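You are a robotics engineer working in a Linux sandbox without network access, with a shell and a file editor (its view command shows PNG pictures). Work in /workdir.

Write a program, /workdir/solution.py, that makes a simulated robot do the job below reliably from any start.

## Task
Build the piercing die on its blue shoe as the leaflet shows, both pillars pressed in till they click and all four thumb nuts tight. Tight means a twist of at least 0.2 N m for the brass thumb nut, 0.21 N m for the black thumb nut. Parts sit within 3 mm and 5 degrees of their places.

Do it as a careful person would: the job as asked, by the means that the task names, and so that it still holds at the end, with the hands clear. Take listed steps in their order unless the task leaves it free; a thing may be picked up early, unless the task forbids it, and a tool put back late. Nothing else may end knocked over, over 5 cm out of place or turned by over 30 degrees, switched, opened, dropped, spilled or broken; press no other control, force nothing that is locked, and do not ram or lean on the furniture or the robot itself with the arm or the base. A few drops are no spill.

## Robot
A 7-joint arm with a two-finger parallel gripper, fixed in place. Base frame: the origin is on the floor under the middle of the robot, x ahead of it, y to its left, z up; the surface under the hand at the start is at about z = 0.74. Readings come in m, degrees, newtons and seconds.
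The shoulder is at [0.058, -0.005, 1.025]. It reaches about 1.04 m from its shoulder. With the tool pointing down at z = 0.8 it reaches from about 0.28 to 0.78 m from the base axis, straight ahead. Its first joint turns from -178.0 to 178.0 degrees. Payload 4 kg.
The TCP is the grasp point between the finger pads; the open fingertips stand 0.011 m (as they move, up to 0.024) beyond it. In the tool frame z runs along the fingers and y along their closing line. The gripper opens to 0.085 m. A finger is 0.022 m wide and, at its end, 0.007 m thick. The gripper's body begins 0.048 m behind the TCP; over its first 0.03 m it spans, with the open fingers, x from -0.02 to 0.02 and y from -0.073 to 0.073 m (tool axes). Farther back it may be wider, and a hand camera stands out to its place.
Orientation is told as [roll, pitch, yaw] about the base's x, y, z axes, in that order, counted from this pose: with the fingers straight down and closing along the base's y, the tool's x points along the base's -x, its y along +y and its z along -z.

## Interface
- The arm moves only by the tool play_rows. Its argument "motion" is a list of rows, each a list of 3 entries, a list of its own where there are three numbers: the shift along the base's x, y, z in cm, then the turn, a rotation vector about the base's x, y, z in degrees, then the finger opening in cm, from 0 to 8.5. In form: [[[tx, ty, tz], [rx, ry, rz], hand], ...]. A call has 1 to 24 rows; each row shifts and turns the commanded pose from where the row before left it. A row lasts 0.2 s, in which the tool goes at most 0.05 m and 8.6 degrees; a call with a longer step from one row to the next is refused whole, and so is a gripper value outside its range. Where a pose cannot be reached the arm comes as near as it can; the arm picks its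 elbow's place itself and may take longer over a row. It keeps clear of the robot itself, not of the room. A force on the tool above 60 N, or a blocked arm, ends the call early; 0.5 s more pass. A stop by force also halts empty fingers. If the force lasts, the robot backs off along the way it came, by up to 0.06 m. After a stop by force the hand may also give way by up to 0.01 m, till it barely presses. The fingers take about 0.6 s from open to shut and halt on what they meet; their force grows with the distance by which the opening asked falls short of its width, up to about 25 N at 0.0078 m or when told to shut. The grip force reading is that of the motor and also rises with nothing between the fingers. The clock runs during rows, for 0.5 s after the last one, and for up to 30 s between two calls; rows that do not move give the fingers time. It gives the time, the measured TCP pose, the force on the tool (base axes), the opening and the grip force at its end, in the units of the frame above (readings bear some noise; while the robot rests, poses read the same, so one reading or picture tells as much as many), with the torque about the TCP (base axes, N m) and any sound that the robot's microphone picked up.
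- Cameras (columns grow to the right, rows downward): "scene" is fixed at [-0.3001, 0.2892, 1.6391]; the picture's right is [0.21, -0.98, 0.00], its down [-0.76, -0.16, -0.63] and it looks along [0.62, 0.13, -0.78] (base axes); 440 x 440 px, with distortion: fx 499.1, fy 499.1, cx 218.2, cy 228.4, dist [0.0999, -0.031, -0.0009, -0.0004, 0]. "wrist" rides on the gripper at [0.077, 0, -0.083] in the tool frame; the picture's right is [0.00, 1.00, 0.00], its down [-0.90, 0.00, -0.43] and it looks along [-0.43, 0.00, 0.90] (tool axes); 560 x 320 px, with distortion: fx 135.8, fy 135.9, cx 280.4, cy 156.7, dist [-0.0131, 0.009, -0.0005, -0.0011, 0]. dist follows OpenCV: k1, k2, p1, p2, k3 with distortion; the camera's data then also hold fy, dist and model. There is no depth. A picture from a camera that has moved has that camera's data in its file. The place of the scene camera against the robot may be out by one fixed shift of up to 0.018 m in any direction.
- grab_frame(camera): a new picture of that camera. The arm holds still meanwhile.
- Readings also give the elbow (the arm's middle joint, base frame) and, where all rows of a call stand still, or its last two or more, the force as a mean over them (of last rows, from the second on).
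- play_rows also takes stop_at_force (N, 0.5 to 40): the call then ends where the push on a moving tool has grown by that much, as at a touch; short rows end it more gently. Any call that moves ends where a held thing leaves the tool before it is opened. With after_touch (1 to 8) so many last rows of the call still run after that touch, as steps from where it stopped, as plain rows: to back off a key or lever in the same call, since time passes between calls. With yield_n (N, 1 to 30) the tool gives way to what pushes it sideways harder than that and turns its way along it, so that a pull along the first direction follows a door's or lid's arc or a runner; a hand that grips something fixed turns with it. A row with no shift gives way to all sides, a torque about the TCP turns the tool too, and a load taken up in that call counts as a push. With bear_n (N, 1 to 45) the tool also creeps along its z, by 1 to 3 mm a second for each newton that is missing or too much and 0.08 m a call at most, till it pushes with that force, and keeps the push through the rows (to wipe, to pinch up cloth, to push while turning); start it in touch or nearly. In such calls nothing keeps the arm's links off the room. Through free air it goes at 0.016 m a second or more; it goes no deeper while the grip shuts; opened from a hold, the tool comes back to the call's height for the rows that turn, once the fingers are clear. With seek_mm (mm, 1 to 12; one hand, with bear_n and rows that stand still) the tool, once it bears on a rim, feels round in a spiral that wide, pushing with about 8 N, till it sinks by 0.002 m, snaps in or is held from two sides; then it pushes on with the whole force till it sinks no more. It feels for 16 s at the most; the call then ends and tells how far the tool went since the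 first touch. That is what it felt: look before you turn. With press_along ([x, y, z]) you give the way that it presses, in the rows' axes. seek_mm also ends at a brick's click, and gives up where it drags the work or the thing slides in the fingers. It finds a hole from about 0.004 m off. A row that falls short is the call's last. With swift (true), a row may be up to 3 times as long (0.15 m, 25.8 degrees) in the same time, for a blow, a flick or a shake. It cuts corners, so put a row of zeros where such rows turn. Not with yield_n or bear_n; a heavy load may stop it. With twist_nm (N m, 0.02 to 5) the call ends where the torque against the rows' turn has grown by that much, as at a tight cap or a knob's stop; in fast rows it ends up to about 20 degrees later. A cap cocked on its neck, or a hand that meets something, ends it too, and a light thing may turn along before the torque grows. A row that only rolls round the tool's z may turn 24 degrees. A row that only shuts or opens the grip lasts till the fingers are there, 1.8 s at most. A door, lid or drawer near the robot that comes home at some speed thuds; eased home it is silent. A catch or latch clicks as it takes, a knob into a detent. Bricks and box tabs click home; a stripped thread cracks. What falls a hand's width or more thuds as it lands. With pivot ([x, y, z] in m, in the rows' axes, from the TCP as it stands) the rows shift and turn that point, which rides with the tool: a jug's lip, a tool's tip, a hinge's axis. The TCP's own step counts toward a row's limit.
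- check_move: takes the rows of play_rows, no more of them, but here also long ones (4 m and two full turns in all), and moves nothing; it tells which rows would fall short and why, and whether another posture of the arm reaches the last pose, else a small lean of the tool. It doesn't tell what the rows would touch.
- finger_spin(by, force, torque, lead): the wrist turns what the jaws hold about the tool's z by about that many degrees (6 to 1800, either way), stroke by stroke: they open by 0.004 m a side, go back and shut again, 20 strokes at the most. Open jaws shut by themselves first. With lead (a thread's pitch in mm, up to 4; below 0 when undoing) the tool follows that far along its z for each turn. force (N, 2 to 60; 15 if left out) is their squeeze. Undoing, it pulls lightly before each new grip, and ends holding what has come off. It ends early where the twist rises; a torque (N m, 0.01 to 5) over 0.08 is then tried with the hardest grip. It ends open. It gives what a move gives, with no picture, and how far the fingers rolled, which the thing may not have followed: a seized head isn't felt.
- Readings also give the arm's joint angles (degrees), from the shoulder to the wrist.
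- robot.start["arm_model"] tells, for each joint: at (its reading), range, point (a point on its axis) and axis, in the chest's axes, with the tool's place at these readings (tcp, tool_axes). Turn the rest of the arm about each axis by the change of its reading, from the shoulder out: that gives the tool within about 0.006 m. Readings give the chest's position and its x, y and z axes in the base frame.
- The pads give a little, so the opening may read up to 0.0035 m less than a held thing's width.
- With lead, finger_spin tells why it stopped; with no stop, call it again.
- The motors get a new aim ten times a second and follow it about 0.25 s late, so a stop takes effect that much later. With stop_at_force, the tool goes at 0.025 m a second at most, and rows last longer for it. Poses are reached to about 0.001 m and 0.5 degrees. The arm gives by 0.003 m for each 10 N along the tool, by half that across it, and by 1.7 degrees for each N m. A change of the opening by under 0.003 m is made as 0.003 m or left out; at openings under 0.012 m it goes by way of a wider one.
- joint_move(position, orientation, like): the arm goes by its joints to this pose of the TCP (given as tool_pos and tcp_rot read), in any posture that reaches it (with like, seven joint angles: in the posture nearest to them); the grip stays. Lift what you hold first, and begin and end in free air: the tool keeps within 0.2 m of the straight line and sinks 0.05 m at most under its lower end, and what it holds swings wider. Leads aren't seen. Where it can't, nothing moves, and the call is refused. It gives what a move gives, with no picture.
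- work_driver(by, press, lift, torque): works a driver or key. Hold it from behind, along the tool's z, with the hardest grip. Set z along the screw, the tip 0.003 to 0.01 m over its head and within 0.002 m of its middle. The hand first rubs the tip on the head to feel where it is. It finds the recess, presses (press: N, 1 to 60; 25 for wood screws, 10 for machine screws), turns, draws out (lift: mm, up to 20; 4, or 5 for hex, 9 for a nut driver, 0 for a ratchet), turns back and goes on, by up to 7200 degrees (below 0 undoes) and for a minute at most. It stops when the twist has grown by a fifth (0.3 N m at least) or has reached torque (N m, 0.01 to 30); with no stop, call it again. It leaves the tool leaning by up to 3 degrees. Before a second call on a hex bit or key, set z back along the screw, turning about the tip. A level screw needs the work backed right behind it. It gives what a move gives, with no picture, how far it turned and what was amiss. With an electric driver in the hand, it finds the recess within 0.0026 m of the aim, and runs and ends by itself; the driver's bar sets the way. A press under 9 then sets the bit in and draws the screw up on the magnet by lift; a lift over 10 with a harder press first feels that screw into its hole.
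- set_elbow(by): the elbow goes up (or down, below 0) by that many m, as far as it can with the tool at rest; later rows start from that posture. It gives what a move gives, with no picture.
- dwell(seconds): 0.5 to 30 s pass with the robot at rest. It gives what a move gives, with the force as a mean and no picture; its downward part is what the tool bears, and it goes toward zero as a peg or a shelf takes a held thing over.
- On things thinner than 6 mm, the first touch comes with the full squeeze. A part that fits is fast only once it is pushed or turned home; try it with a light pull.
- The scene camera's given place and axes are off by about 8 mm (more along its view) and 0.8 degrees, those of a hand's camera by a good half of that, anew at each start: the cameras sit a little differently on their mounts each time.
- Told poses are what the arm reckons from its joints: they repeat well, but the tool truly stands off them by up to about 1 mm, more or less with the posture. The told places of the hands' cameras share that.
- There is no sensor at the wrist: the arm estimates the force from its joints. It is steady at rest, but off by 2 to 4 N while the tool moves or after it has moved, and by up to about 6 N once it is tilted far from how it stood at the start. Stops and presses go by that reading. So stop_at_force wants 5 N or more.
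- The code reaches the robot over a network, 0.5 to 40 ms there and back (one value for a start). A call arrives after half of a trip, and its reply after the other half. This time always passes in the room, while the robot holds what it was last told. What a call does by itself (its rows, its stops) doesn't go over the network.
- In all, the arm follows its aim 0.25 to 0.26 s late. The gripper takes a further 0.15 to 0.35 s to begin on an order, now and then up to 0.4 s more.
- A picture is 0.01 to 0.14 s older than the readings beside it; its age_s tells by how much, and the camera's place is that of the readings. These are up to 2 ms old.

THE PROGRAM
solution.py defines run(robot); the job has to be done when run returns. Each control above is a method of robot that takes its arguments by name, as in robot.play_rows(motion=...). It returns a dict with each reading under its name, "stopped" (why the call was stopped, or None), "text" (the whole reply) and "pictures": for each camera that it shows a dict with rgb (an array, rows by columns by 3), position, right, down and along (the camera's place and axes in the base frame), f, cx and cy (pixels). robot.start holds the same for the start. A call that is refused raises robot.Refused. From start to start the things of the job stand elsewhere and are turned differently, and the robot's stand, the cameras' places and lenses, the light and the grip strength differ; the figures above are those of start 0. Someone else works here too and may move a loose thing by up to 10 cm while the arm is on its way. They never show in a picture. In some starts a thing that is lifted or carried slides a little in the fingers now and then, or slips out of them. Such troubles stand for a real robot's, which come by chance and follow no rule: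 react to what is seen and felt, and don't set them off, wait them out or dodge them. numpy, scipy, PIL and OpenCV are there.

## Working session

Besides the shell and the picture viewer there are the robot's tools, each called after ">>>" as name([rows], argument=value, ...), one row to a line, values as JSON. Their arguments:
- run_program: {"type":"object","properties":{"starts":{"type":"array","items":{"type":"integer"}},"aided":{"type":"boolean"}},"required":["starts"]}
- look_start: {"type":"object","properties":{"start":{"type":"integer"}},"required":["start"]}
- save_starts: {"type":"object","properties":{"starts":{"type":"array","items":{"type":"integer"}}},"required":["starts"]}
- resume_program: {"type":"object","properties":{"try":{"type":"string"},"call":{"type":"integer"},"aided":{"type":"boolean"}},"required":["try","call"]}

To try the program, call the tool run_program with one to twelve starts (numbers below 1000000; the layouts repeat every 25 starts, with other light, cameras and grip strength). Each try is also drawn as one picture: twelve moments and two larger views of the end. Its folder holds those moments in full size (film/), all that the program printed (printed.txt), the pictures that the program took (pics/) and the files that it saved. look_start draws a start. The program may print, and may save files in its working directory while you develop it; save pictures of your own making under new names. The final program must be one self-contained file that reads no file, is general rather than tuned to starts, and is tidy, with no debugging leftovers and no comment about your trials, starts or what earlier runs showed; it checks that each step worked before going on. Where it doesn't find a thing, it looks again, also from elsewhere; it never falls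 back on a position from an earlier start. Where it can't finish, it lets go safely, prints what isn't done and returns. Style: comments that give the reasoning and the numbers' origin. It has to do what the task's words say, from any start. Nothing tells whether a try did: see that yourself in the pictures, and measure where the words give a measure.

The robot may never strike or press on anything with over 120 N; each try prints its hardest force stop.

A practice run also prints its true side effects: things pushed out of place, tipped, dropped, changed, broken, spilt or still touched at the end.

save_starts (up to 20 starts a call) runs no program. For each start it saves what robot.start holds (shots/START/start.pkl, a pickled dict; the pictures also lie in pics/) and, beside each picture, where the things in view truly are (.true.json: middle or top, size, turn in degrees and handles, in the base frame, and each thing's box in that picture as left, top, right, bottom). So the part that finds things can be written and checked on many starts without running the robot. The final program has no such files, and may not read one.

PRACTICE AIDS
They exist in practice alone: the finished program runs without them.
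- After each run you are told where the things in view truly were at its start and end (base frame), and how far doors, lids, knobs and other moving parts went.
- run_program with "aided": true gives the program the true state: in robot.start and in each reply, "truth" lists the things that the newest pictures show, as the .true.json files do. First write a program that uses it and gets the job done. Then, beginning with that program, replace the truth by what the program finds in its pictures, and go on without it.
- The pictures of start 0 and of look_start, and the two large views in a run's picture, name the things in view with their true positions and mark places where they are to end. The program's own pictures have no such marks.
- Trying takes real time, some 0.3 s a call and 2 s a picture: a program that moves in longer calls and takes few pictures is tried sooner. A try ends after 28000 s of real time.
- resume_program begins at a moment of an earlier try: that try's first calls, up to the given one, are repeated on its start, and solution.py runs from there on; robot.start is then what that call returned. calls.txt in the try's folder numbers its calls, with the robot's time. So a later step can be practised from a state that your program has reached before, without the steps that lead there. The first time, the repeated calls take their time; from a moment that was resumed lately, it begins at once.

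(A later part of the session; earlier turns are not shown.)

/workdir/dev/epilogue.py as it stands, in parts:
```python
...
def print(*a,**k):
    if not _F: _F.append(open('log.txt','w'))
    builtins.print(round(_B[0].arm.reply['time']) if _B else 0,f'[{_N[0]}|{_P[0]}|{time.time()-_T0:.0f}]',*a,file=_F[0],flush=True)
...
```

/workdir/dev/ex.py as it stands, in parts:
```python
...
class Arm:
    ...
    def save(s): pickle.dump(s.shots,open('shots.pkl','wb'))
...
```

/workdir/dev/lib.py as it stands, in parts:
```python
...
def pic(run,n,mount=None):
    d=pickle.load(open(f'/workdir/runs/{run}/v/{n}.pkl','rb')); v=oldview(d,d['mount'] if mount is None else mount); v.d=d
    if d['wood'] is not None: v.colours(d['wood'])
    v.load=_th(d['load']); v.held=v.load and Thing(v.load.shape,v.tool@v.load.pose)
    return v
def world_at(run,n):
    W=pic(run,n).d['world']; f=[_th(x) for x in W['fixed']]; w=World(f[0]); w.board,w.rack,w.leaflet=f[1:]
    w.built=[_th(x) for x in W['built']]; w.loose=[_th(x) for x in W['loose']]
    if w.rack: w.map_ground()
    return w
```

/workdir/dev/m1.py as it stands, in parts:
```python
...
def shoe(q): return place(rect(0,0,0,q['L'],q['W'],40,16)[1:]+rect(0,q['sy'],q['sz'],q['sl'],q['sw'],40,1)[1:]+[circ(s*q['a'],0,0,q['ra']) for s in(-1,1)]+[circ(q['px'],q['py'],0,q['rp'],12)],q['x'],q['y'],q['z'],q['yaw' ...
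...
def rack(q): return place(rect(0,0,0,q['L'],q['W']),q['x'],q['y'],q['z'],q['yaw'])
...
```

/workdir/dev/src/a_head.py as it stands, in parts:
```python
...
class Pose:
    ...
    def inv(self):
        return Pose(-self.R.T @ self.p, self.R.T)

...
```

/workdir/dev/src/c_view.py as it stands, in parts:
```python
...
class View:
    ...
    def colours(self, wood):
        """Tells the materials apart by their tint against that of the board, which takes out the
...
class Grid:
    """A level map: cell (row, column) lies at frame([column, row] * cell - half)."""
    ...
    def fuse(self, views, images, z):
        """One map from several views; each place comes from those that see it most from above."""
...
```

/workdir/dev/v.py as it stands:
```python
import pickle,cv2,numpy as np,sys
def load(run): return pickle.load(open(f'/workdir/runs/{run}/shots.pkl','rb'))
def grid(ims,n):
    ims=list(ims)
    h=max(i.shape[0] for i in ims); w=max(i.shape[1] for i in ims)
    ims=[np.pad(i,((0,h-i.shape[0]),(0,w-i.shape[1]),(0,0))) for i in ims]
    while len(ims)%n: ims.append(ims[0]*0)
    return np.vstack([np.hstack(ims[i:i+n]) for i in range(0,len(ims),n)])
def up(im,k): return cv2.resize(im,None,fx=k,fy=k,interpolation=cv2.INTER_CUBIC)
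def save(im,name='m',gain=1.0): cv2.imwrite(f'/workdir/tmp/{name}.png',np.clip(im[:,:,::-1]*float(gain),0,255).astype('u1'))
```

View /workdir/tmp/m.png

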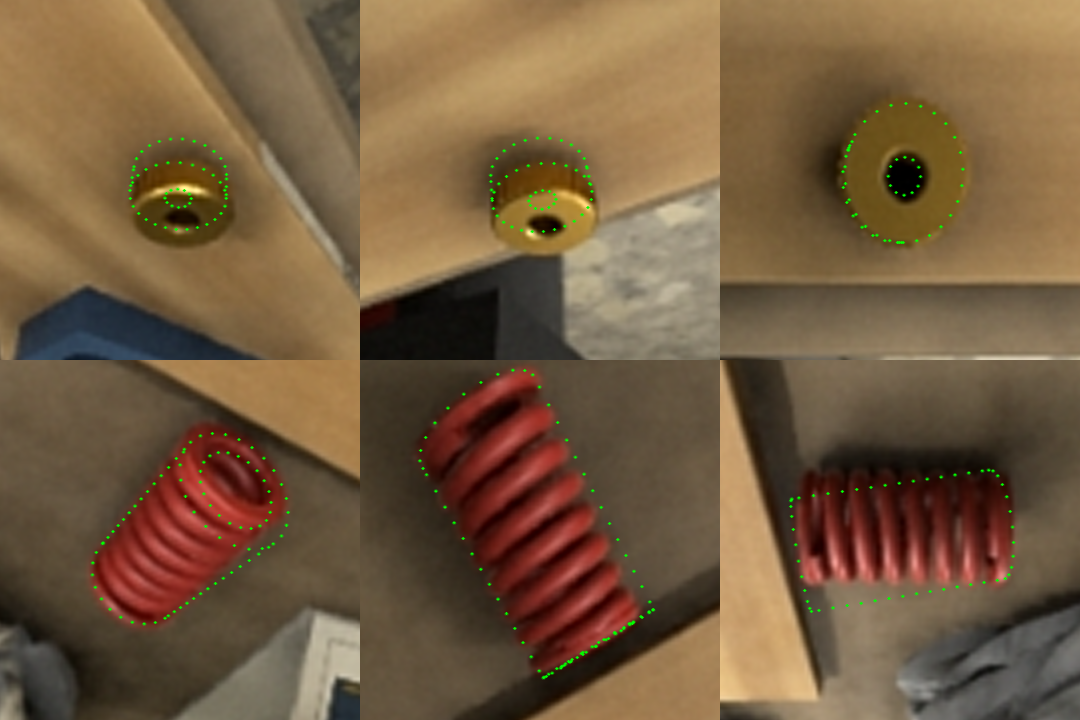

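```bash
cd /workdir/dev; python3 - <<'E'
from lib import *
ims=[]
for s in (6,3,5,13):
    r=f'016_start{s}'; w=world_at(r,22); I=w.shoe.pose.inv(); m=pic(r,22).mount
    print(s,(I(w.board.pose.p)*1000).round(1),(I(w.rack.pose.p)*1000).round(1),(I(w.leaflet.pose.p)*1000).round(1),m.round(3))
    if s in(6,3):
        V=[pic(r,n,m).colours(pic(r,22).d['wood']) for n in range(5,13)]
        g=Grid(w.shoe.pose,(0.55,0.33),0.002); z=w.board.pose.p[2]
        ims+=[np.dstack([g.fuse(V,[v.rgb[...,i] for v in V],z) for i in range(3)])[::-1],np.dstack([g.fuse(V,[v.layers['board'] for v in V],z)*255]*3)[::-1]]
save(grid([np.clip(i,0,255).astype('u1') for i in ims],2))
E
```

```text
6 [ -0.1  -4.9 -22. ] [-272.9   48.1    8. ] [-27. 183. -34.] [-0.002  0.003  0.01  -0.     0.014  0.004 -0.856 -0.704 -1.921]
3 [  0.3 -50.1 -22. ] [-272.4   47.7    8. ] [ 15. 174. -34.] [-1.000e-03 -1.000e-03  6.000e-03  6.000e-03  0.000e+00 -3.000e-03
 -1.155e+00 -6.540e-01 -1.971e+00]
5 [  0.3 -50.  -22. ] [-272.3   47.5    8. ] [ 15. 180. -34.] [ 1.000e-03  4.000e-03  1.100e-02  3.000e-03 -3.000e-03  1.400e-02
 -1.137e+00 -5.680e-01 -1.766e+00]
13 [  0.3 -50.  -22. ] [-272.7   46.9    8. ] [  9. 204. -34.] [ 0.003 -0.004  0.008  0.005  0.006 -0.002 -1.245 -0.436 -1.902]
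```

View /workdir/tmp/m.png

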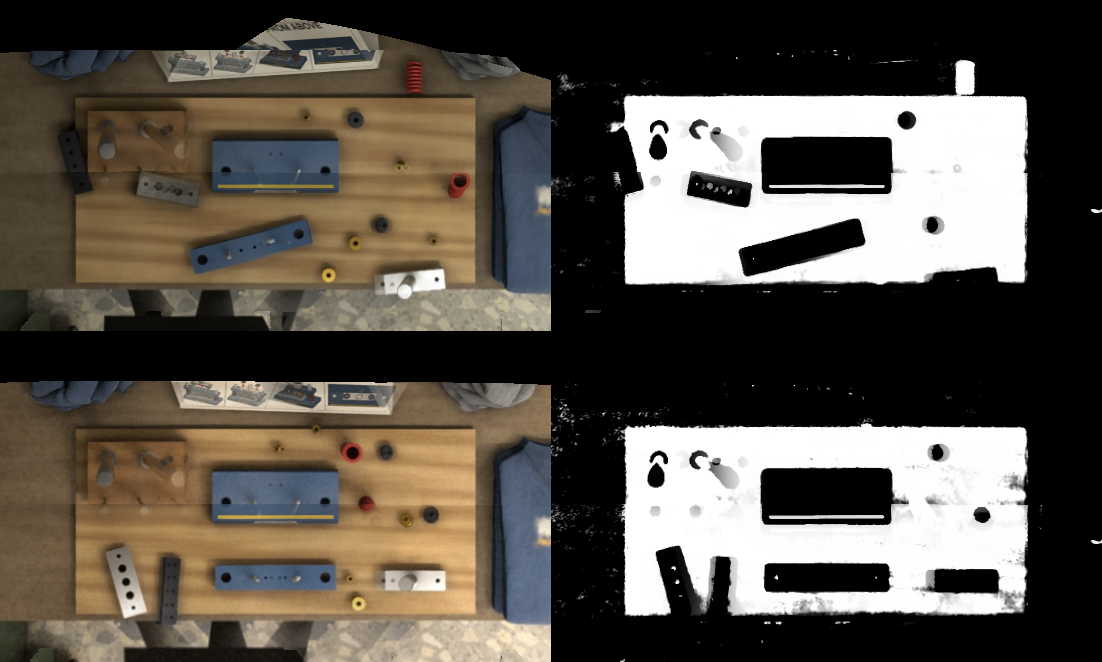

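```bash
cd /workdir/dev; wc -l src/*; cat src/a_head.py src/b_arm.py
```

```text
  103 src/a_head.py
  156 src/b_arm.py
  190 src/c_view.py
  205 src/d_shapes.py
  163 src/e_fit.py
  264 src/f_find.py
  111 src/g_world.py
  207 src/h_plan.py
  140 src/i_scout.py
  328 src/j_job.py
 1867 total
"""Builds the piercing die on its blue shoe, in the order of the leaflet."""
import dataclasses
import functools
import itertools

import cv2
import numpy as np
from scipy import ndimage
from scipy.optimize import least_squares
from scipy.spatial.transform import Rotation

MM = 0.001
UP = np.array([0.0, 0.0, 1.0])
TOOL_DOWN = np.diag([-1.0, 1.0, -1.0])  # the tool's axes at roll = pitch = yaw = 0


class Trouble(Exception):
    """A step did not work out; the text says why."""


class Lost(Trouble):
    """A part cannot be found, so that trying again is of no use."""


def unit(v):
    v = np.asarray(v, float)
    return v / np.maximum(np.linalg.norm(v, axis=-1, keepdims=True), 1e-12)


def wrap(degrees):
    return (degrees + 180.0) % 360.0 - 180.0


def turn(axis, degrees):
    return Rotation.from_rotvec(unit(axis) * np.radians(degrees)).as_matrix()


def heading(v):
    return np.degrees(np.arctan2(v[1], v[0]))


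def bearing(degrees):
    return np.array([np.cos(np.radians(degrees)), np.sin(np.radians(degrees)), 0.0])


def angle_between(a, b):
    return np.degrees(np.arccos(np.clip(unit(a) @ unit(b), -1, 1)))


def swing(a, b):
    """The smallest rotation that takes direction a to direction b."""
    axis = np.cross(a, b)
    if np.linalg.norm(axis) < 1e-9:
        axis = np.cross(a, [0.6, 0.8, 0.0])
    return turn(axis, angle_between(a, b))


class Pose:
    """A rigid placement: rotation R, then shift p."""

    def __init__(self, p=(0, 0, 0), R=np.eye(3)):
        self.p, self.R = np.array(p, float), np.array(R, float)

    def __call__(self, points):
        return np.asarray(points, float) @ self.R.T + self.p

    def __matmul__(self, other):
        return Pose(self(other.p), self.R @ other.R)

    def inv(self):
        return Pose(-self.R.T @ self.p, self.R.T)

    def shifted(self, by):
        return Pose(self.p + by, self.R)

    def raised(self, by):
        return self.shifted(UP * by)

    def at_height(self, z):
        return self.raised(z - self.p[2])

    def nudged(self, step):
        """Shifted by step[:3] and turned by the rotation vector step[3:], both in its own axes."""
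        return self @ Pose(step[:3], Rotation.from_rotvec(step[3:]).as_matrix())

    def angle_to(self, other):
        return np.degrees(Rotation.from_matrix(other.R @ self.R.T).magnitude())

    @property
    def axis(self):
        return self.R[:, 2]

    @property
    def yaw(self):
        return heading(self.R[:, 0])

    @property
    def tilt(self):
        return angle_between(self.axis, UP)


def level(p, yaw=0.0):
    return Pose(p, turn(UP, yaw))
# ---------------------------------------------------------------------------------------------
# The arm
# ---------------------------------------------------------------------------------------------

CAMERA_AT = np.array([0.077, 0.0, -0.083])  # in the tool frame
SHOULDER = np.array([0.058, -0.005, 1.025])
UPPER_ARM, FOREARM = 0.4208, 0.3143
FULL_OPEN = 0.085
WRIST_RANGE = 140.0  # the last joint has +-175 degrees; the elbow's swing uses up to 30 of them
WRIST_REACH = (0.255, 0.725)  # by the arm model the wrist can be 0.245 to 0.735 m from the shoulder


def fingertip(width):
    """How far the fingertips stand beyond the TCP. They ride on a 57 mm link, which gives the
    11 mm (open) to 24 mm (nearly shut) of the data sheet."""
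    return np.sqrt(0.0572 ** 2 - (width / 2 - 0.005) ** 2) - 0.0326


def tool_pose(p, yaw, pitch=0.0):
    """Fingers down. A positive pitch swings the fingertips towards the camera's side."""
    return Pose(p, turn(UP, yaw) @ turn([0, 1, 0], pitch) @ TOOL_DOWN)


def tool_yaw(pose):
    """The yaw of a tool whose closing line is about level."""
    return heading(pose.R[:, 1]) - 90.0


def wrist_of(pose):
    """From the shoulder to the middle of the wrist, which lies 0.31 m behind the TCP."""
    return pose.p - 0.31 * pose.axis - SHOULDER


def wrist_angle(pose):
    """About what the last joint reads in this pose: 0 with the camera facing away from the base."""
    return wrap(tool_yaw(pose) - heading(wrist_of(pose)) - 180.0)


def strain(pose):
    """How awkward the pose is for the arm with its elbow up: about 0 at ease, infinite out of reach."""
    wrist = wrist_of(pose)
    out, reach = np.hypot(*wrist[:2]), np.linalg.norm(wrist)
    if not WRIST_REACH[0] < reach < WRIST_REACH[1] or out < 0.15 or abs(wrist_angle(pose)) > WRIST_RANGE:
        return np.inf
    rise = np.arctan2(wrist[2], out) + np.arccos((UPPER_ARM ** 2 + reach ** 2 - FOREARM ** 2) / (2 * UPPER_ARM * reach))
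    bend = angle_between(wrist - UPPER_ARM * (np.cos(rise) * bearing(heading(wrist)) + np.sin(rise) * UP), pose.axis)
    if bend > 110:  # the sixth joint ends at 117 degrees
        return np.inf
    # A straight wrist makes its two roll joints spin against each other.
    return (0.4 * (wrist_angle(pose) / WRIST_RANGE) ** 4 + 0.5 * max(1 - bend / 15, 0)
            + 20 * max(reach - WRIST_REACH[1] + 0.025, WRIST_REACH[0] + 0.025 - reach, 0))


def line(start, end, step, spin=None):
    """Poses from start to end, at most step and 8 degrees apart. The yaw changes by spin (the
    short way if None)."""
    if spin is None:
        spin = wrap(tool_yaw(end) - tool_yaw(start))
    rest = Rotation.from_matrix(start.R.T @ turn(UP, -spin) @ end.R).as_rotvec()
    count = int(np.ceil(max(np.linalg.norm(end.p - start.p) / step,
                            (abs(spin) + np.degrees(np.linalg.norm(rest))) / 8.0, 1e-3) - 1e-6))
    return [Pose(start.p + (end.p - start.p) * t,
                 turn(UP, spin * t) @ start.R @ Rotation.from_rotvec(rest * t).as_matrix())
            for t in np.arange(1, count + 1) / count]


def sweep(start, end, step=0.04):
    """Like line, but on an arc round the base, and without crossing the last joint's stop."""
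    arc = wrap(heading(wrist_of(end)) - heading(wrist_of(start)))
    spin = arc + wrist_angle(end) - wrist_angle(start)
    a, b = start.p - SHOULDER, turn(UP, -arc) @ (end.p - SHOULDER)
    length = np.linalg.norm(b - a) + np.radians(abs(arc)) * max(np.hypot(*a[:2]), np.hypot(*b[:2]))
    poses = line(start, end, step * max(np.linalg.norm(end.p - start.p), 1e-6) / max(length, 1e-6), spin)
    shares = np.arange(1, len(poses) + 1) / len(poses)
    return [Pose(SHOULDER + turn(UP, arc * t) @ (a + (b - a) * t), pose.R) for t, pose in zip(shares, poses)]


class Arm:
    """Moves to absolute poses by way of the relative rows, and keeps track of the commanded pose."""

    def __init__(self, robot):
        self.robot = robot
        self.opening, self.clicked = FULL_OPEN, False
        self._take(robot.start, 1.0)

    def _take(self, reply, trust, aim=None):
        """Notes a reply. The joints stick and slip by 0.5 mm round the commanded pose, so after a
        plain move the reading only gets a share (trust) in the estimate of that pose."""
        rotation = Rotation.from_euler("xyz", reply["tcp_rot"], degrees=True).as_matrix()
        self.pose = Pose(reply["tool_pos"], rotation @ TOOL_DOWN)
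        self.reply, self.width, self.joints = reply, reply["width"], reply["joint angles"]
        self.stopped = reply["stopped"]
        self.clicked |= any(sound in str(reply.get("heard")) for sound in ("snap", "click"))
        if aim is None or self.stopped or np.linalg.norm(aim.p - self.pose.p) > 4 * MM:
            self.aim = self.pose
        else:
            lag = Rotation.from_matrix(self.pose.R @ aim.R.T).as_rotvec()
            self.aim = Pose(aim.p + trust * (self.pose.p - aim.p),
                            Rotation.from_rotvec(trust * lag).as_matrix() @ aim.R)

    def _rows(self, poses):
        rows, last = [], self.aim
        for pose in poses:
            spin = np.degrees(Rotation.from_matrix(pose.R @ last.R.T).as_rotvec())
            rows.append([((pose.p - last.p) * 100).tolist(), spin.tolist(), self.opening * 100])
            last = pose
        return rows

    def play(self, poses, trust=0.35, **options):
        """Runs through the poses, a row each. True if it got to their end."""
        for first in range(0, len(poses), 24):
            part = poses[first:first + 24]
            self._take(self.robot.play_rows(motion=self._rows(part), **options), trust, part[-1])
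            if self.stopped or np.linalg.norm(part[-1].p - self.pose.p) > 8 * MM or part[-1].angle_to(self.pose) > 4:
                return False
        return True

    def follow(self, poses):
        """Runs through the poses, which lie in free air, and comes to rest."""
        if not self.play(poses + poses[-1:] * 2):
            raise Trouble(f"the arm was held up ({self.stopped or 'out of reach'})")

    def move(self, end, step=0.02):
        self.follow(line(self.aim, end, step))

    def jump(self, pose):
        """Goes to a pose high over the table by the joints, into a posture with the elbow on top."""
        like = [heading(wrist_of(pose)), 20, 0, 90, 0, 70, wrist_angle(pose)]
        angles = Rotation.from_matrix(pose.R @ TOOL_DOWN).as_euler("xyz", degrees=True)
        try:
            self._take(self.robot.joint_move(position=pose.p.tolist(), orientation=angles.tolist(), like=like), 1.0)
        except self.robot.Refused:
            self.play(sweep(self.aim, pose))

    def lower(self, z, force=6.0, step=2 * MM):
        """Goes straight down to z, or till the push has grown by force. True if it met something."""
        return not self.play(line(self.aim, self.aim.at_height(z), step), trust=0.2, stop_at_force=force)

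    def seek(self, reach_mm, force):
        """Bears down and feels round for a hole."""
        self._take(self.robot.play_rows(motion=self._rows([self.aim] * 3), bear_n=force, seek_mm=reach_mm,
                                        press_along=[0, 0, -1]), 1.0)

    def roll(self, degrees, step, **options):
        """Turns the tool about its own axis, clockwise from above. True if it got round."""
        angles = np.linspace(0, degrees, int(np.ceil(abs(degrees) / step)) + 1)[1:]
        return self.play([self.aim @ level((0, 0, 0), angle) for angle in angles], trust=0.0, **options)

    def grip(self, opening):
        self.opening = float(np.clip(opening, 0.0, FULL_OPEN))
        self.play([self.aim], trust=0.0)

    def twist(self):
        """The torque about the vertical, at rest."""
        self._take(self.robot.dwell(seconds=0.5), 0.0, self.aim)
        return self.reply["torque"][2]
```

```bash
cd /workdir/dev; cat src/c_view.py src/d_shapes.py
```

```text
# ---------------------------------------------------------------------------------------------
# Pictures
# ---------------------------------------------------------------------------------------------


def box_corners(x, y, z):
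    return np.array([[a, b, c] for a in x for b in y for c in z], float)


def finger_boxes(width):
    """Boxes (x, y and z range, tool frame) round one finger and its links, from the data sheet
    and the hand camera's own view of them."""
    inner, tip = width / 2, fingertip(width)
    return [((-0.011, 0.011), (inner, inner + 0.0075), (tip - 0.019, tip)),
            ((-0.011, 0.011), (inner, inner + 0.014), (tip - 0.042, tip - 0.019)),
            ((-0.0195, 0.0195), (inner + 0.001, inner + 0.014), (-0.05, tip - 0.038)),
            ((-0.0135, 0.0135), (inner + 0.014, inner + 0.031), (tip - 0.058, tip - 0.043)),
            ((-0.008, 0.008), (inner + 0.014, min(inner + 0.05, 0.073)), (-0.05, tip - 0.056)),
            ((-0.02, 0.02), (0.0, 0.063 + 0.12 * width), (-0.095, -0.05))]


class View:
    """One picture with its camera. `mount` corrects the told data of the hand camera: its place
    (3), its turn (3), its focal length and the middle of its picture (2)."""

    def __init__(self, picture, tool=None, width=FULL_OPEN, mount=np.zeros(9)):
        self.rgb = np.array(picture["rgb"][..., :3], np.float32)
        u, _, vt = np.linalg.svd(np.array([picture["right"], picture["down"], picture["along"]], float).T)
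        self.told = Pose(picture["position"], u @ vt)
        self.lens = np.array([picture["f"], picture.get("fy", picture["f"]), picture["cx"], picture["cy"]], float)
        self.dist = np.array(picture.get("dist", np.zeros(5)), float)
        self.tool, self.width, self.layers = tool, width, {}
        self.size = np.array(self.rgb.shape[1::-1])
        self.remount(mount)

    def remount(self, mount):
        self.mount, self.camera = mount, self.told.nudged(mount[:6])
        self.focal, self.centre = self.lens[:2] + mount[6], self.lens[2:] + mount[7:]
        self.__dict__.pop("free", None)
        return self

    def free(self):
        """1 where the gripper hides nothing."""
        free = np.zeros(self.rgb.shape[:2], np.uint8)
        free[2:-2, 2:-2] = 1
        if self.tool is not None:
            for x, y, z in finger_boxes(self.width):
                for side in (1, -1):
                    corners = self.project(self.tool(box_corners(x, side * np.array(y), z)))
                    cv2.fillConvexPoly(free, cv2.convexHull(np.clip(corners, -2e3, 2e3).round().astype(np.int32)), 0)
            free[int(self.centre[1] + 0.68 * self.focal[1]):] = 0
        return cv2.erode(free, np.ones((3, 3), np.uint8))

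    def project(self, points):
        q = (np.asarray(points, float) - self.camera.p) @ self.camera.R
        x, y = np.moveaxis(q[..., :2] / np.maximum(q[..., 2:], 1e-3), -1, 0)
        k1, k2, p1, p2 = self.dist[:4]
        # The lens polynomial folds back far outside the picture, so it is held there.
        r2 = np.minimum(x * x + y * y, 1.2 * np.sum((self.size / 2 / self.focal) ** 2))
        gain = 1 + k1 * r2 + k2 * r2 * r2 + np.clip(2 * (p1 * y + p2 * x), -0.1, 0.1)
        return np.stack([x * gain + p2 * r2, y * gain + p1 * r2], -1) * self.focal + self.centre

    def rays(self, pixels):
        matrix = np.array([[self.focal[0], 0, self.centre[0]], [0, self.focal[1], self.centre[1]], [0, 0, 1]])
        xy = cv2.undistortPoints(np.asarray(pixels, float).reshape(-1, 1, 2), matrix, self.dist)[:, 0]
        return unit(np.c_[xy, np.ones(len(xy))] @ self.camera.R.T)

    def onto(self, pixels, z):
        """Where the pixels' rays meet the level plane at z."""
        rays = self.rays(pixels)
        return self.camera.p + rays * ((z - self.camera.p[2]) / np.minimum(rays[:, 2:], -1e-3))

    def sample(self, pixels, image=None, how=cv2.INTER_LINEAR):
        """The image's values at the pixels (the picture's own by default)."""
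        image = self.rgb if image is None else image
        grid = np.clip(pixels, -1e4, 1e4).astype(np.float32)
        count = grid.size // 2
        # remap wants a map of fewer than 32767 rows and columns.
        rows = np.resize(grid, (count // 1024 + 1, 1024, 2))
        values = cv2.remap(image, rows, None, how).reshape((-1,) + image.shape[2:])
        return values[:count].reshape(grid.shape[:-1] + image.shape[2:])

    def slopes(self):
        """The colour structure tensor (xx, xy, yy), relative to the brightness around."""
        smooth = cv2.GaussianBlur(self.rgb, (0, 0), 0.6)
        scale = 8 * (cv2.GaussianBlur(self.rgb.mean(2), (0, 0), 2)[..., None] + 25)
        dx, dy = cv2.Sobel(smooth, -1, 1, 0) / scale, cv2.Sobel(smooth, -1, 0, 1) / scale
        return np.dstack([(dx * dx).sum(2), (dx * dy).sum(2), (dy * dy).sum(2)])

    def tint(self):
        """log(red / green) and log(green / blue), which are the same in light and shade, and log(green)."""
        logs = np.log(cv2.GaussianBlur(self.rgb, (0, 0), 0.7) + 8)
        return np.dstack([logs[..., :2] - logs[..., 1:], logs[..., 1]])

    def colours(self, wood):
        """Tells the materials apart by their tint against that of the board, which takes out the
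        camera's colour cast. The two ratios differ from the board's by about: table -0.06 -0.11,
        rack 0.07 0.03, steel -0.18 -0.3, black -0.21 -0.39, blue -0.4 -0.57, brass 0 0.3, red 0.7 -0.2."""
        red, yellow, light = np.moveaxis(self.tint - wood, -1, 0)
        pale = -(red + yellow)
        blue = ramp(pale, 0.72, 0.85)
        grey = ramp(pale, 0.28, 0.4) * (1 - blue)
        self.layers = {"red": ramp(red, 0.25, 0.45), "brass": ramp(yellow - 0.5 * red, 0.08, 0.22), "blue": blue,
                       "grey": grey, "black": grey * ramp(-light, 0.15, 0.4), "board": ramp(-pale, -0.12, -0.06),
                       "rack": ramp(red, 0.02, 0.06) * ramp(-red, -0.3, -0.2)}
        return self

    def clear_of(self, things):
        """1 where none of the things is in the picture."""
        clear = np.ones(self.rgb.shape[:2], np.uint8)
        for thing in things:
            for solid in thing.shape.solids:
                points = thing.pose(np.vstack([rim_of(solid, z) for z in np.linspace(*solid[5:], 5)]))
                points = points[(points - self.camera.p) @ self.camera.axis > 0.01]
                if len(points):
                    cv2.fillConvexPoly(clear, cv2.convexHull(self.project(points).round().astype(np.int32)), 0)
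        return cv2.erode(clear, np.ones((3, 3), np.uint8))

    def sees(self, pixels):
        return self.sample(pixels, self.free, cv2.INTER_NEAREST) > 0

    def pixel_size(self, point):
        return np.linalg.norm(point - self.camera.p) / self.focal[0]


class Grid:
    """A level map: cell (row, column) lies at frame([column, row] * cell - half)."""

    def __init__(self, frame, half, cell):
        self.frame, self.cell = frame, cell
        self.half = np.round(np.array(half) / cell) * cell
        x, y = (np.arange(-h, h + cell / 2, cell) for h in self.half)
        self.local = np.stack(np.meshgrid(x, y), -1)

    def points(self, z):
        points = self.local @ self.frame.R[:, :2].T + self.frame.p
        points[..., 2] = z
        return points

    def at(self, column_row, z):
        return self.frame(np.r_[np.array(column_row) * self.cell - self.half, 0.0]) * [1, 1, 0] + z * UP

    def warp(self, view, image, z):
        """The image as if it were painted on the level plane at z, and where that is in view."""
        pixels = view.project(self.points(z))
        return view.sample(pixels, image), view.sees(pixels)

    def fuse(self, views, images, z):
        """One map from several views; each place comes from those that see it most from above."""
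        total, weights = 0.0, 1e-20
        for view, image in zip(views, images):
            values, seen = self.warp(view, image, z)
            weight = seen * unit(view.camera.p - self.points(z))[..., 2] ** 16
            total, weights = total + values * weight, weights + weight
        return (total / weights).astype(np.float32)


def ramp(value, low, high):
    return np.clip((value - low) / (high - low), 0, 1).astype(np.float32)


def blueness(rgb):
    """Above 0 on blue paint, about -0.05 on steel and -0.25 on wood, whatever the brightness."""
    return (rgb[..., 2] - rgb[..., 0]) / (rgb.sum(-1) + 20)


def best_matches(grid, z, layer, paint, reach, yaws, count=1):
    """Slides a pattern over a map. paint(x, y) gives its weights in the thing's own axes, out to
    reach. Returns the poses and scores of the best matches that lie apart from each other."""
    steps = np.arange(-int(reach / grid.cell), int(reach / grid.cell) + 1) * grid.cell
    u, v = np.meshgrid(steps, steps)
    scores = np.array([cv2.filter2D(layer, -1, paint(c * u + s * v, c * v - s * u).astype(np.float32),
                                    borderType=cv2.BORDER_CONSTANT) for c, s, _ in map(bearing, yaws)])
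    best, matches = scores.max(0), []
    for _ in range(count):
        _, score, _, cell = cv2.minMaxLoc(best)
        matches.append((level(grid.at(cell, z), grid.frame.yaw + yaws[scores[:, cell[1], cell[0]].argmax()]), score))
        cv2.circle(best, cell, int(np.clip(0.5 * reach, 0.012, 0.03) / grid.cell), -1.0, -1)
    return matches


def mean_over(mask):
    return mask / max(mask.sum(), 1)


def inside(x, y, length, width, margin=0.0):
    return (np.abs(x) < length / 2 + margin) & (np.abs(y) < width / 2 + margin)
# ---------------------------------------------------------------------------------------------
# Shapes. Sizes are in mm, measured on the parts with the hand camera and the gripper.
# ---------------------------------------------------------------------------------------------


def box(length, width, low, high, x=0.0, y=0.0):
    return np.array([x, y, length / 2, width / 2, 0.0, low, high]) * MM


def rod(radius, low, high, x=0.0, y=0.0):
    return np.array([x, y, 0.0, 0.0, radius, low, high]) * MM


def bores(radius, z, places):
    return [rod(radius, z, z, x, y) for x, y in places]


def row(*xs):
    return [(x, 0.0) for x in xs]


def ring_points(solid, z, spacing):
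    """Points round a box or rod at height z, and the direction of its outline there."""
    x, y, hx, hy, radius = solid[:5]
    if radius:
        count = max(12, int(2 * np.pi * radius / spacing))
        a = np.arange(count) * 2 * np.pi / count
        return (np.c_[x + radius * np.cos(a), y + radius * np.sin(a), 0 * a + z],
                np.c_[-np.sin(a), np.cos(a), 0 * a])
    corners = np.array([[x - hx, y - hy, z], [x + hx, y - hy, z], [x + hx, y + hy, z], [x - hx, y + hy, z]])
    sides = [line_points(corners[i - 1], corners[i], spacing) for i in range(4)]
    return tuple(np.vstack(part) for part in zip(*sides))


def rim_of(solid, z):
    """Points whose hull is the outline of a box or rod at height z."""
    x, y, hx, hy, radius = solid[:5]
    return ring_points(solid, z, 4 * MM)[0] if radius else box_corners((x - hx, x + hx), (y - hy, y + hy), [z])


def line_points(a, b, spacing):
    count = max(1, int(round(np.linalg.norm(b - a) / spacing)))
    return a + ((np.arange(count) + 0.5) / count)[:, None] * (b - a), np.tile(unit(b - a), (count, 1))


def skin_points(solid, spacing):
    """Points all over the surface of a box or rod."""
    x, y, hx, hy, radius, low, high = solid
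    if not radius:
        ranges = (x - hx, x + hx), (y - hy, y + hy), (low, high)
        axes = [np.linspace(a, b, int(np.ceil((b - a) / spacing)) + 1) for a, b in ranges]
        points = np.stack(np.meshgrid(*axes), -1).reshape(-1, 3)
        return points[np.any((points == points.min(0)) | (points == points.max(0)), 1)]
    heights = np.linspace(low, high, int(np.ceil((high - low) / spacing)) + 1)
    walls = [ring_points(solid, z, spacing)[0] for z in heights]
    ends = [ring_points(np.r_[x, y, 0, 0, r], z, spacing)[0]
            for r in np.arange(radius - spacing, 0, -spacing) for z in (low, high)]
    return np.vstack(walls + ends)


class Shape:
    """Upright boxes and rods in a thing's own axes, with the rims of its holes."""

    def __init__(self, name, colour, solids, rims=(), spacing=3.0):
        self.name, self.colour = name, colour
        self.solids, self.spacing = np.array(solids), spacing * MM
        self.round = bool(self.solids[:, 4].all())
        reach = self.solids[:, 2:4] + self.solids[:, 4:5]
        self.low = np.r_[(self.solids[:, :2] - reach).min(0), self.solids[:, 5].min()]
        self.high = np.r_[(self.solids[:, :2] + reach).max(0), self.solids[:, 6].max()]
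        self.middle = (self.low + self.high) / 2
        self.size = self.high - self.low
        self.radius = np.linalg.norm(self.size) / 2
        lines = [ring_points(s, z, self.spacing) for s in self.solids for z in s[5:]]
        lines += [ring_points(rim, rim[5], min(self.spacing, 3 * MM)) for rim in rims]
        for x, y, hx, hy, _, low, high in self.solids[self.solids[:, 4] == 0]:
            lines += [line_points(corner + low * UP, corner + high * UP, self.spacing)
                      for corner in box_corners((x - hx, x + hx), (y - hy, y + hy), (0,))]
        self.points, self.tangents = (np.vstack(part) for part in zip(*lines))

    def skin(self):
        return np.vstack([skin_points(solid, 5 * MM) for solid in self.solids])

    def corners(self):
        """The points that it can rest on."""
        return np.vstack([ring_points(solid, z, 4 * MM)[0] for solid in self.solids for z in solid[5:]])

    def distance(self, points):
        """From the points (own axes) to the surface; below 0 inside."""
        nearest = np.inf
        for x, y, hx, hy, radius, low, high in self.solids:
            u, v = np.abs(points[..., 0] - x) - hx, np.abs(points[..., 1] - y) - hy
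            side = np.hypot(np.maximum(u, 0), np.maximum(v, 0)) + np.minimum(np.maximum(u, v), 0) - radius
            end = np.maximum(low - points[..., 2], points[..., 2] - high)
            nearest = np.minimum(nearest, np.hypot(np.maximum(side, 0), np.maximum(end, 0))
                                 + np.minimum(np.maximum(side, end), 0))
        return nearest

    def blocks(self, eye, points, grow=-0.15 * MM):
        """Whether the shape is in the way from the eye to each point (own axes). It is shrunk a
        little so that it does not hide its own edges."""
        ray = points - eye
        ray = np.where(np.abs(ray) < 1e-9, 1e-9, ray)
        hit = np.zeros(ray.shape[:-1], bool)
        for x, y, hx, hy, radius, low, high in self.solids:
            half = np.array([hx + radius, hy + radius, (high - low) / 2]) + grow
            start = eye - [x, y, (low + high) / 2]
            a, b = (-half - start) / ray, (half - start) / ray
            enter, leave = np.minimum(a, b).max(-1), np.maximum(a, b).min(-1)
            if radius:
                squared = np.sum(ray[..., :2] ** 2, -1)
                closest = -np.sum(start[..., :2] * ray[..., :2], -1) / squared
                chord = closest ** 2 - (np.sum(start[..., :2] ** 2, -1) - half[0] ** 2) / squared
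                chord = np.where(chord > 0, np.sqrt(np.abs(chord)), -1.0)
                enter, leave = np.maximum(enter, closest - chord), np.minimum(leave, closest + chord)
            hit |= np.maximum(enter, 0) < np.minimum(leave, 1)
        return hit

    def outline(self, eyes):
        """Edge points and their directions as seen from each of the eyes (own axes, shape (n, 3)):
        the fixed edges and the flanks of the rods. Also tells which of them are in sight."""
        points = [np.broadcast_to(self.points, (len(eyes),) + self.points.shape)]
        for x, y, _, _, radius, low, high in self.solids[self.solids[:, 4] > 0]:
            towards = eyes[:, :2] - [x, y]
            spread = np.arccos(np.minimum(radius / np.linalg.norm(towards, axis=1), 1))
            heights = line_points(low * UP, high * UP, self.spacing)[0]
            for side in (1, -1):
                a = np.arctan2(towards[:, 1], towards[:, 0]) + side * spread
                points.append(np.c_[x + radius * np.cos(a), y + radius * np.sin(a), 0 * a][:, None] + heights)
        points = np.concatenate(points, 1)
        tangents = np.vstack([self.tangents, np.tile(UP, (points.shape[1] - len(self.tangents), 1))])
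        return points, tangents, ~self.blocks(eyes[:, None], points)


class Part(Shape):
    """A part of the die; its frame is on the face that it will sit on. The fingers take its first
    solid, `depth` mm down from the top."""

    def __init__(self, name, colour, solids, rims=(), spacing=3.0, depth=8.0):
        super().__init__(name, colour, solids, rims, spacing)
        _, _, _, half_width, radius, self.foot, self.top = self.solids[0]
        self.width, self.depth = 2 * (half_width + radius), depth * MM
        self.reversible = len(solids) == 1 and self.round
        self.stands = self.low[2] == 0  # those with a shaft need a hole to stand in


class Thing:
    def __init__(self, shape, pose):
        self.shape, self.pose = shape, pose

    @property
    def middle(self):
        return self.pose(self.shape.middle)

    def distance(self, points):
        return self.shape.distance((points - self.pose.p) @ self.pose.R)

    def hides(self, eye, points, grow=0.0):
        own = self.pose.inv()
        return self.shape.blocks(own(eye), own(points), grow)


# The shoe's frame is on its top face: x along it, y towards the stop pin, away from the stripe.
SHOE = Shape("shoe", "blue", [box(250, 110, -22, 0), box(229, 6.4, 0, 1, y=-48.4),
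                              rod(3.9, 0, 39, -50), rod(3.9, 0, 39, 50)],
             bores(9.1, 0, row(-100, 100)) + bores(2.6, 0, [(0, 32)]), spacing=6)
BOARD = Shape("board", None, [box(800, 370, -12, 0)], spacing=15)
TABLE = Shape("table", None, [box(3000, 3000, -50, 0)], spacing=500)
RACK = Shape("rack", "rack", [box(195, 125, -30, 0)], spacing=6)
# The leaflet's frame is on its foot line, with z up along its face, which leans back by 30 degrees.
LEAFLET = Shape("leaflet", None, [box(460, 150, 0, 320, y=75)], spacing=100)

PIN = Part("stop pin", "grey", [rod(7, 0, 22), rod(2.5, -16, 0)], depth=15)
BLOCK = Part("die block", "grey", [box(128, 44, 0, 16)],
             bores(3.7, 16, row(-50, 50)) + bores(7.7, 16, row(-26, 0, 26)), spacing=5, depth=13)
BUTTON = Part("die button", "brass", [rod(7.8, 0, 16)], bores(3.2, 16, row(0)) + bores(3.2, 0, row(0)))
STRIPPER = Part("stripper plate", "grey", [box(128, 36, 0, 13)],
                bores(3.7, 13, row(-50, 50)) + bores(3.2, 13, row(-26, 0, 26)), spacing=5, depth=9)
BRASS_NUT = Part("brass thumb nut", "brass", [rod(12.8, 5, 14), rod(8, 0, 5)],
                 bores(3.5, 14, row(0)) + bores(3.5, 0, row(0)), depth=9)
PILLAR = Part("guide pillar", "grey", [rod(9.2, 5, 105), rod(15, 0, 5), rod(9, -18, 0)], spacing=4, depth=40)
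SPRING = Part("die spring", "red", [rod(15.5, 0, 55)], bores(10.2, 55, row(0)) + bores(10.2, 0, row(0)),
              spacing=4, depth=20)
HOLDER = Part("punch holder", "blue", [box(240, 46, 0, 18), rod(3.9, 18, 46, -50), rod(3.9, 18, 46, 50)],
              bores(9.4, 18, row(-100, 100)) + bores(2.7, 18, row(-26, 0, 26)), spacing=6, depth=14)
PUNCH = Part("piercing punch", "grey", [rod(6.5, 0, 9), rod(2.5, -57, 0)])
SHANK = Part("shank plate", "grey", [box(128, 36, 0, 20.5), rod(12, 20.5, 55)],
             bores(3.7, 20.5, row(-50, 50)), spacing=5, depth=12)
BLACK_NUT = Part("black thumb nut", "black", [rod(14.8, 5, 14), rod(9, 0, 5)],
                 bores(3.5, 14, row(0)) + bores(3.5, 0, row(0)), depth=9)

TIGHT = {BRASS_NUT: 0.2, BLACK_NUT: 0.21}  # N m, from the task

# The rack's holes, and how high a part's frame stands over the rack when it is in its hole (mm).
RACK_PLACES = [(PIN, (72.5, 32.5, 0)), (PILLAR, (7.5, 32.5, 0)), (PILLAR, (-62.5, 32.5, 0)),
               (PUNCH, (52.5, -37.5, 27)), (PUNCH, (-7.5, -37.5, 27)), (PUNCH, (-67.5, -37.5, 27))]

# The leaflet's steps: the part, its places on the shoe, the height of its seat, and how far over
# the seat it begins to go into its hole or onto its studs (all in mm).
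STEPS = [(PIN, [(0, 32)], 0, 16), (BLOCK, row(0), 0, 39), (BUTTON, row(-26, 0, 26), 0, 16),
         (STRIPPER, row(0), 16, 23), (BRASS_NUT, row(-50, 50), 29, 10), (PILLAR, row(-100, 100), 0, 18),
         (SPRING, row(-100, 100), 5.5, 100), (HOLDER, row(0), 60.5, 45), (PUNCH, row(-26, 0, 26), 78.5, 57),
         (SHANK, row(0), 78.5, 28), (BLACK_NUT, row(-50, 50), 99, 8)]
```

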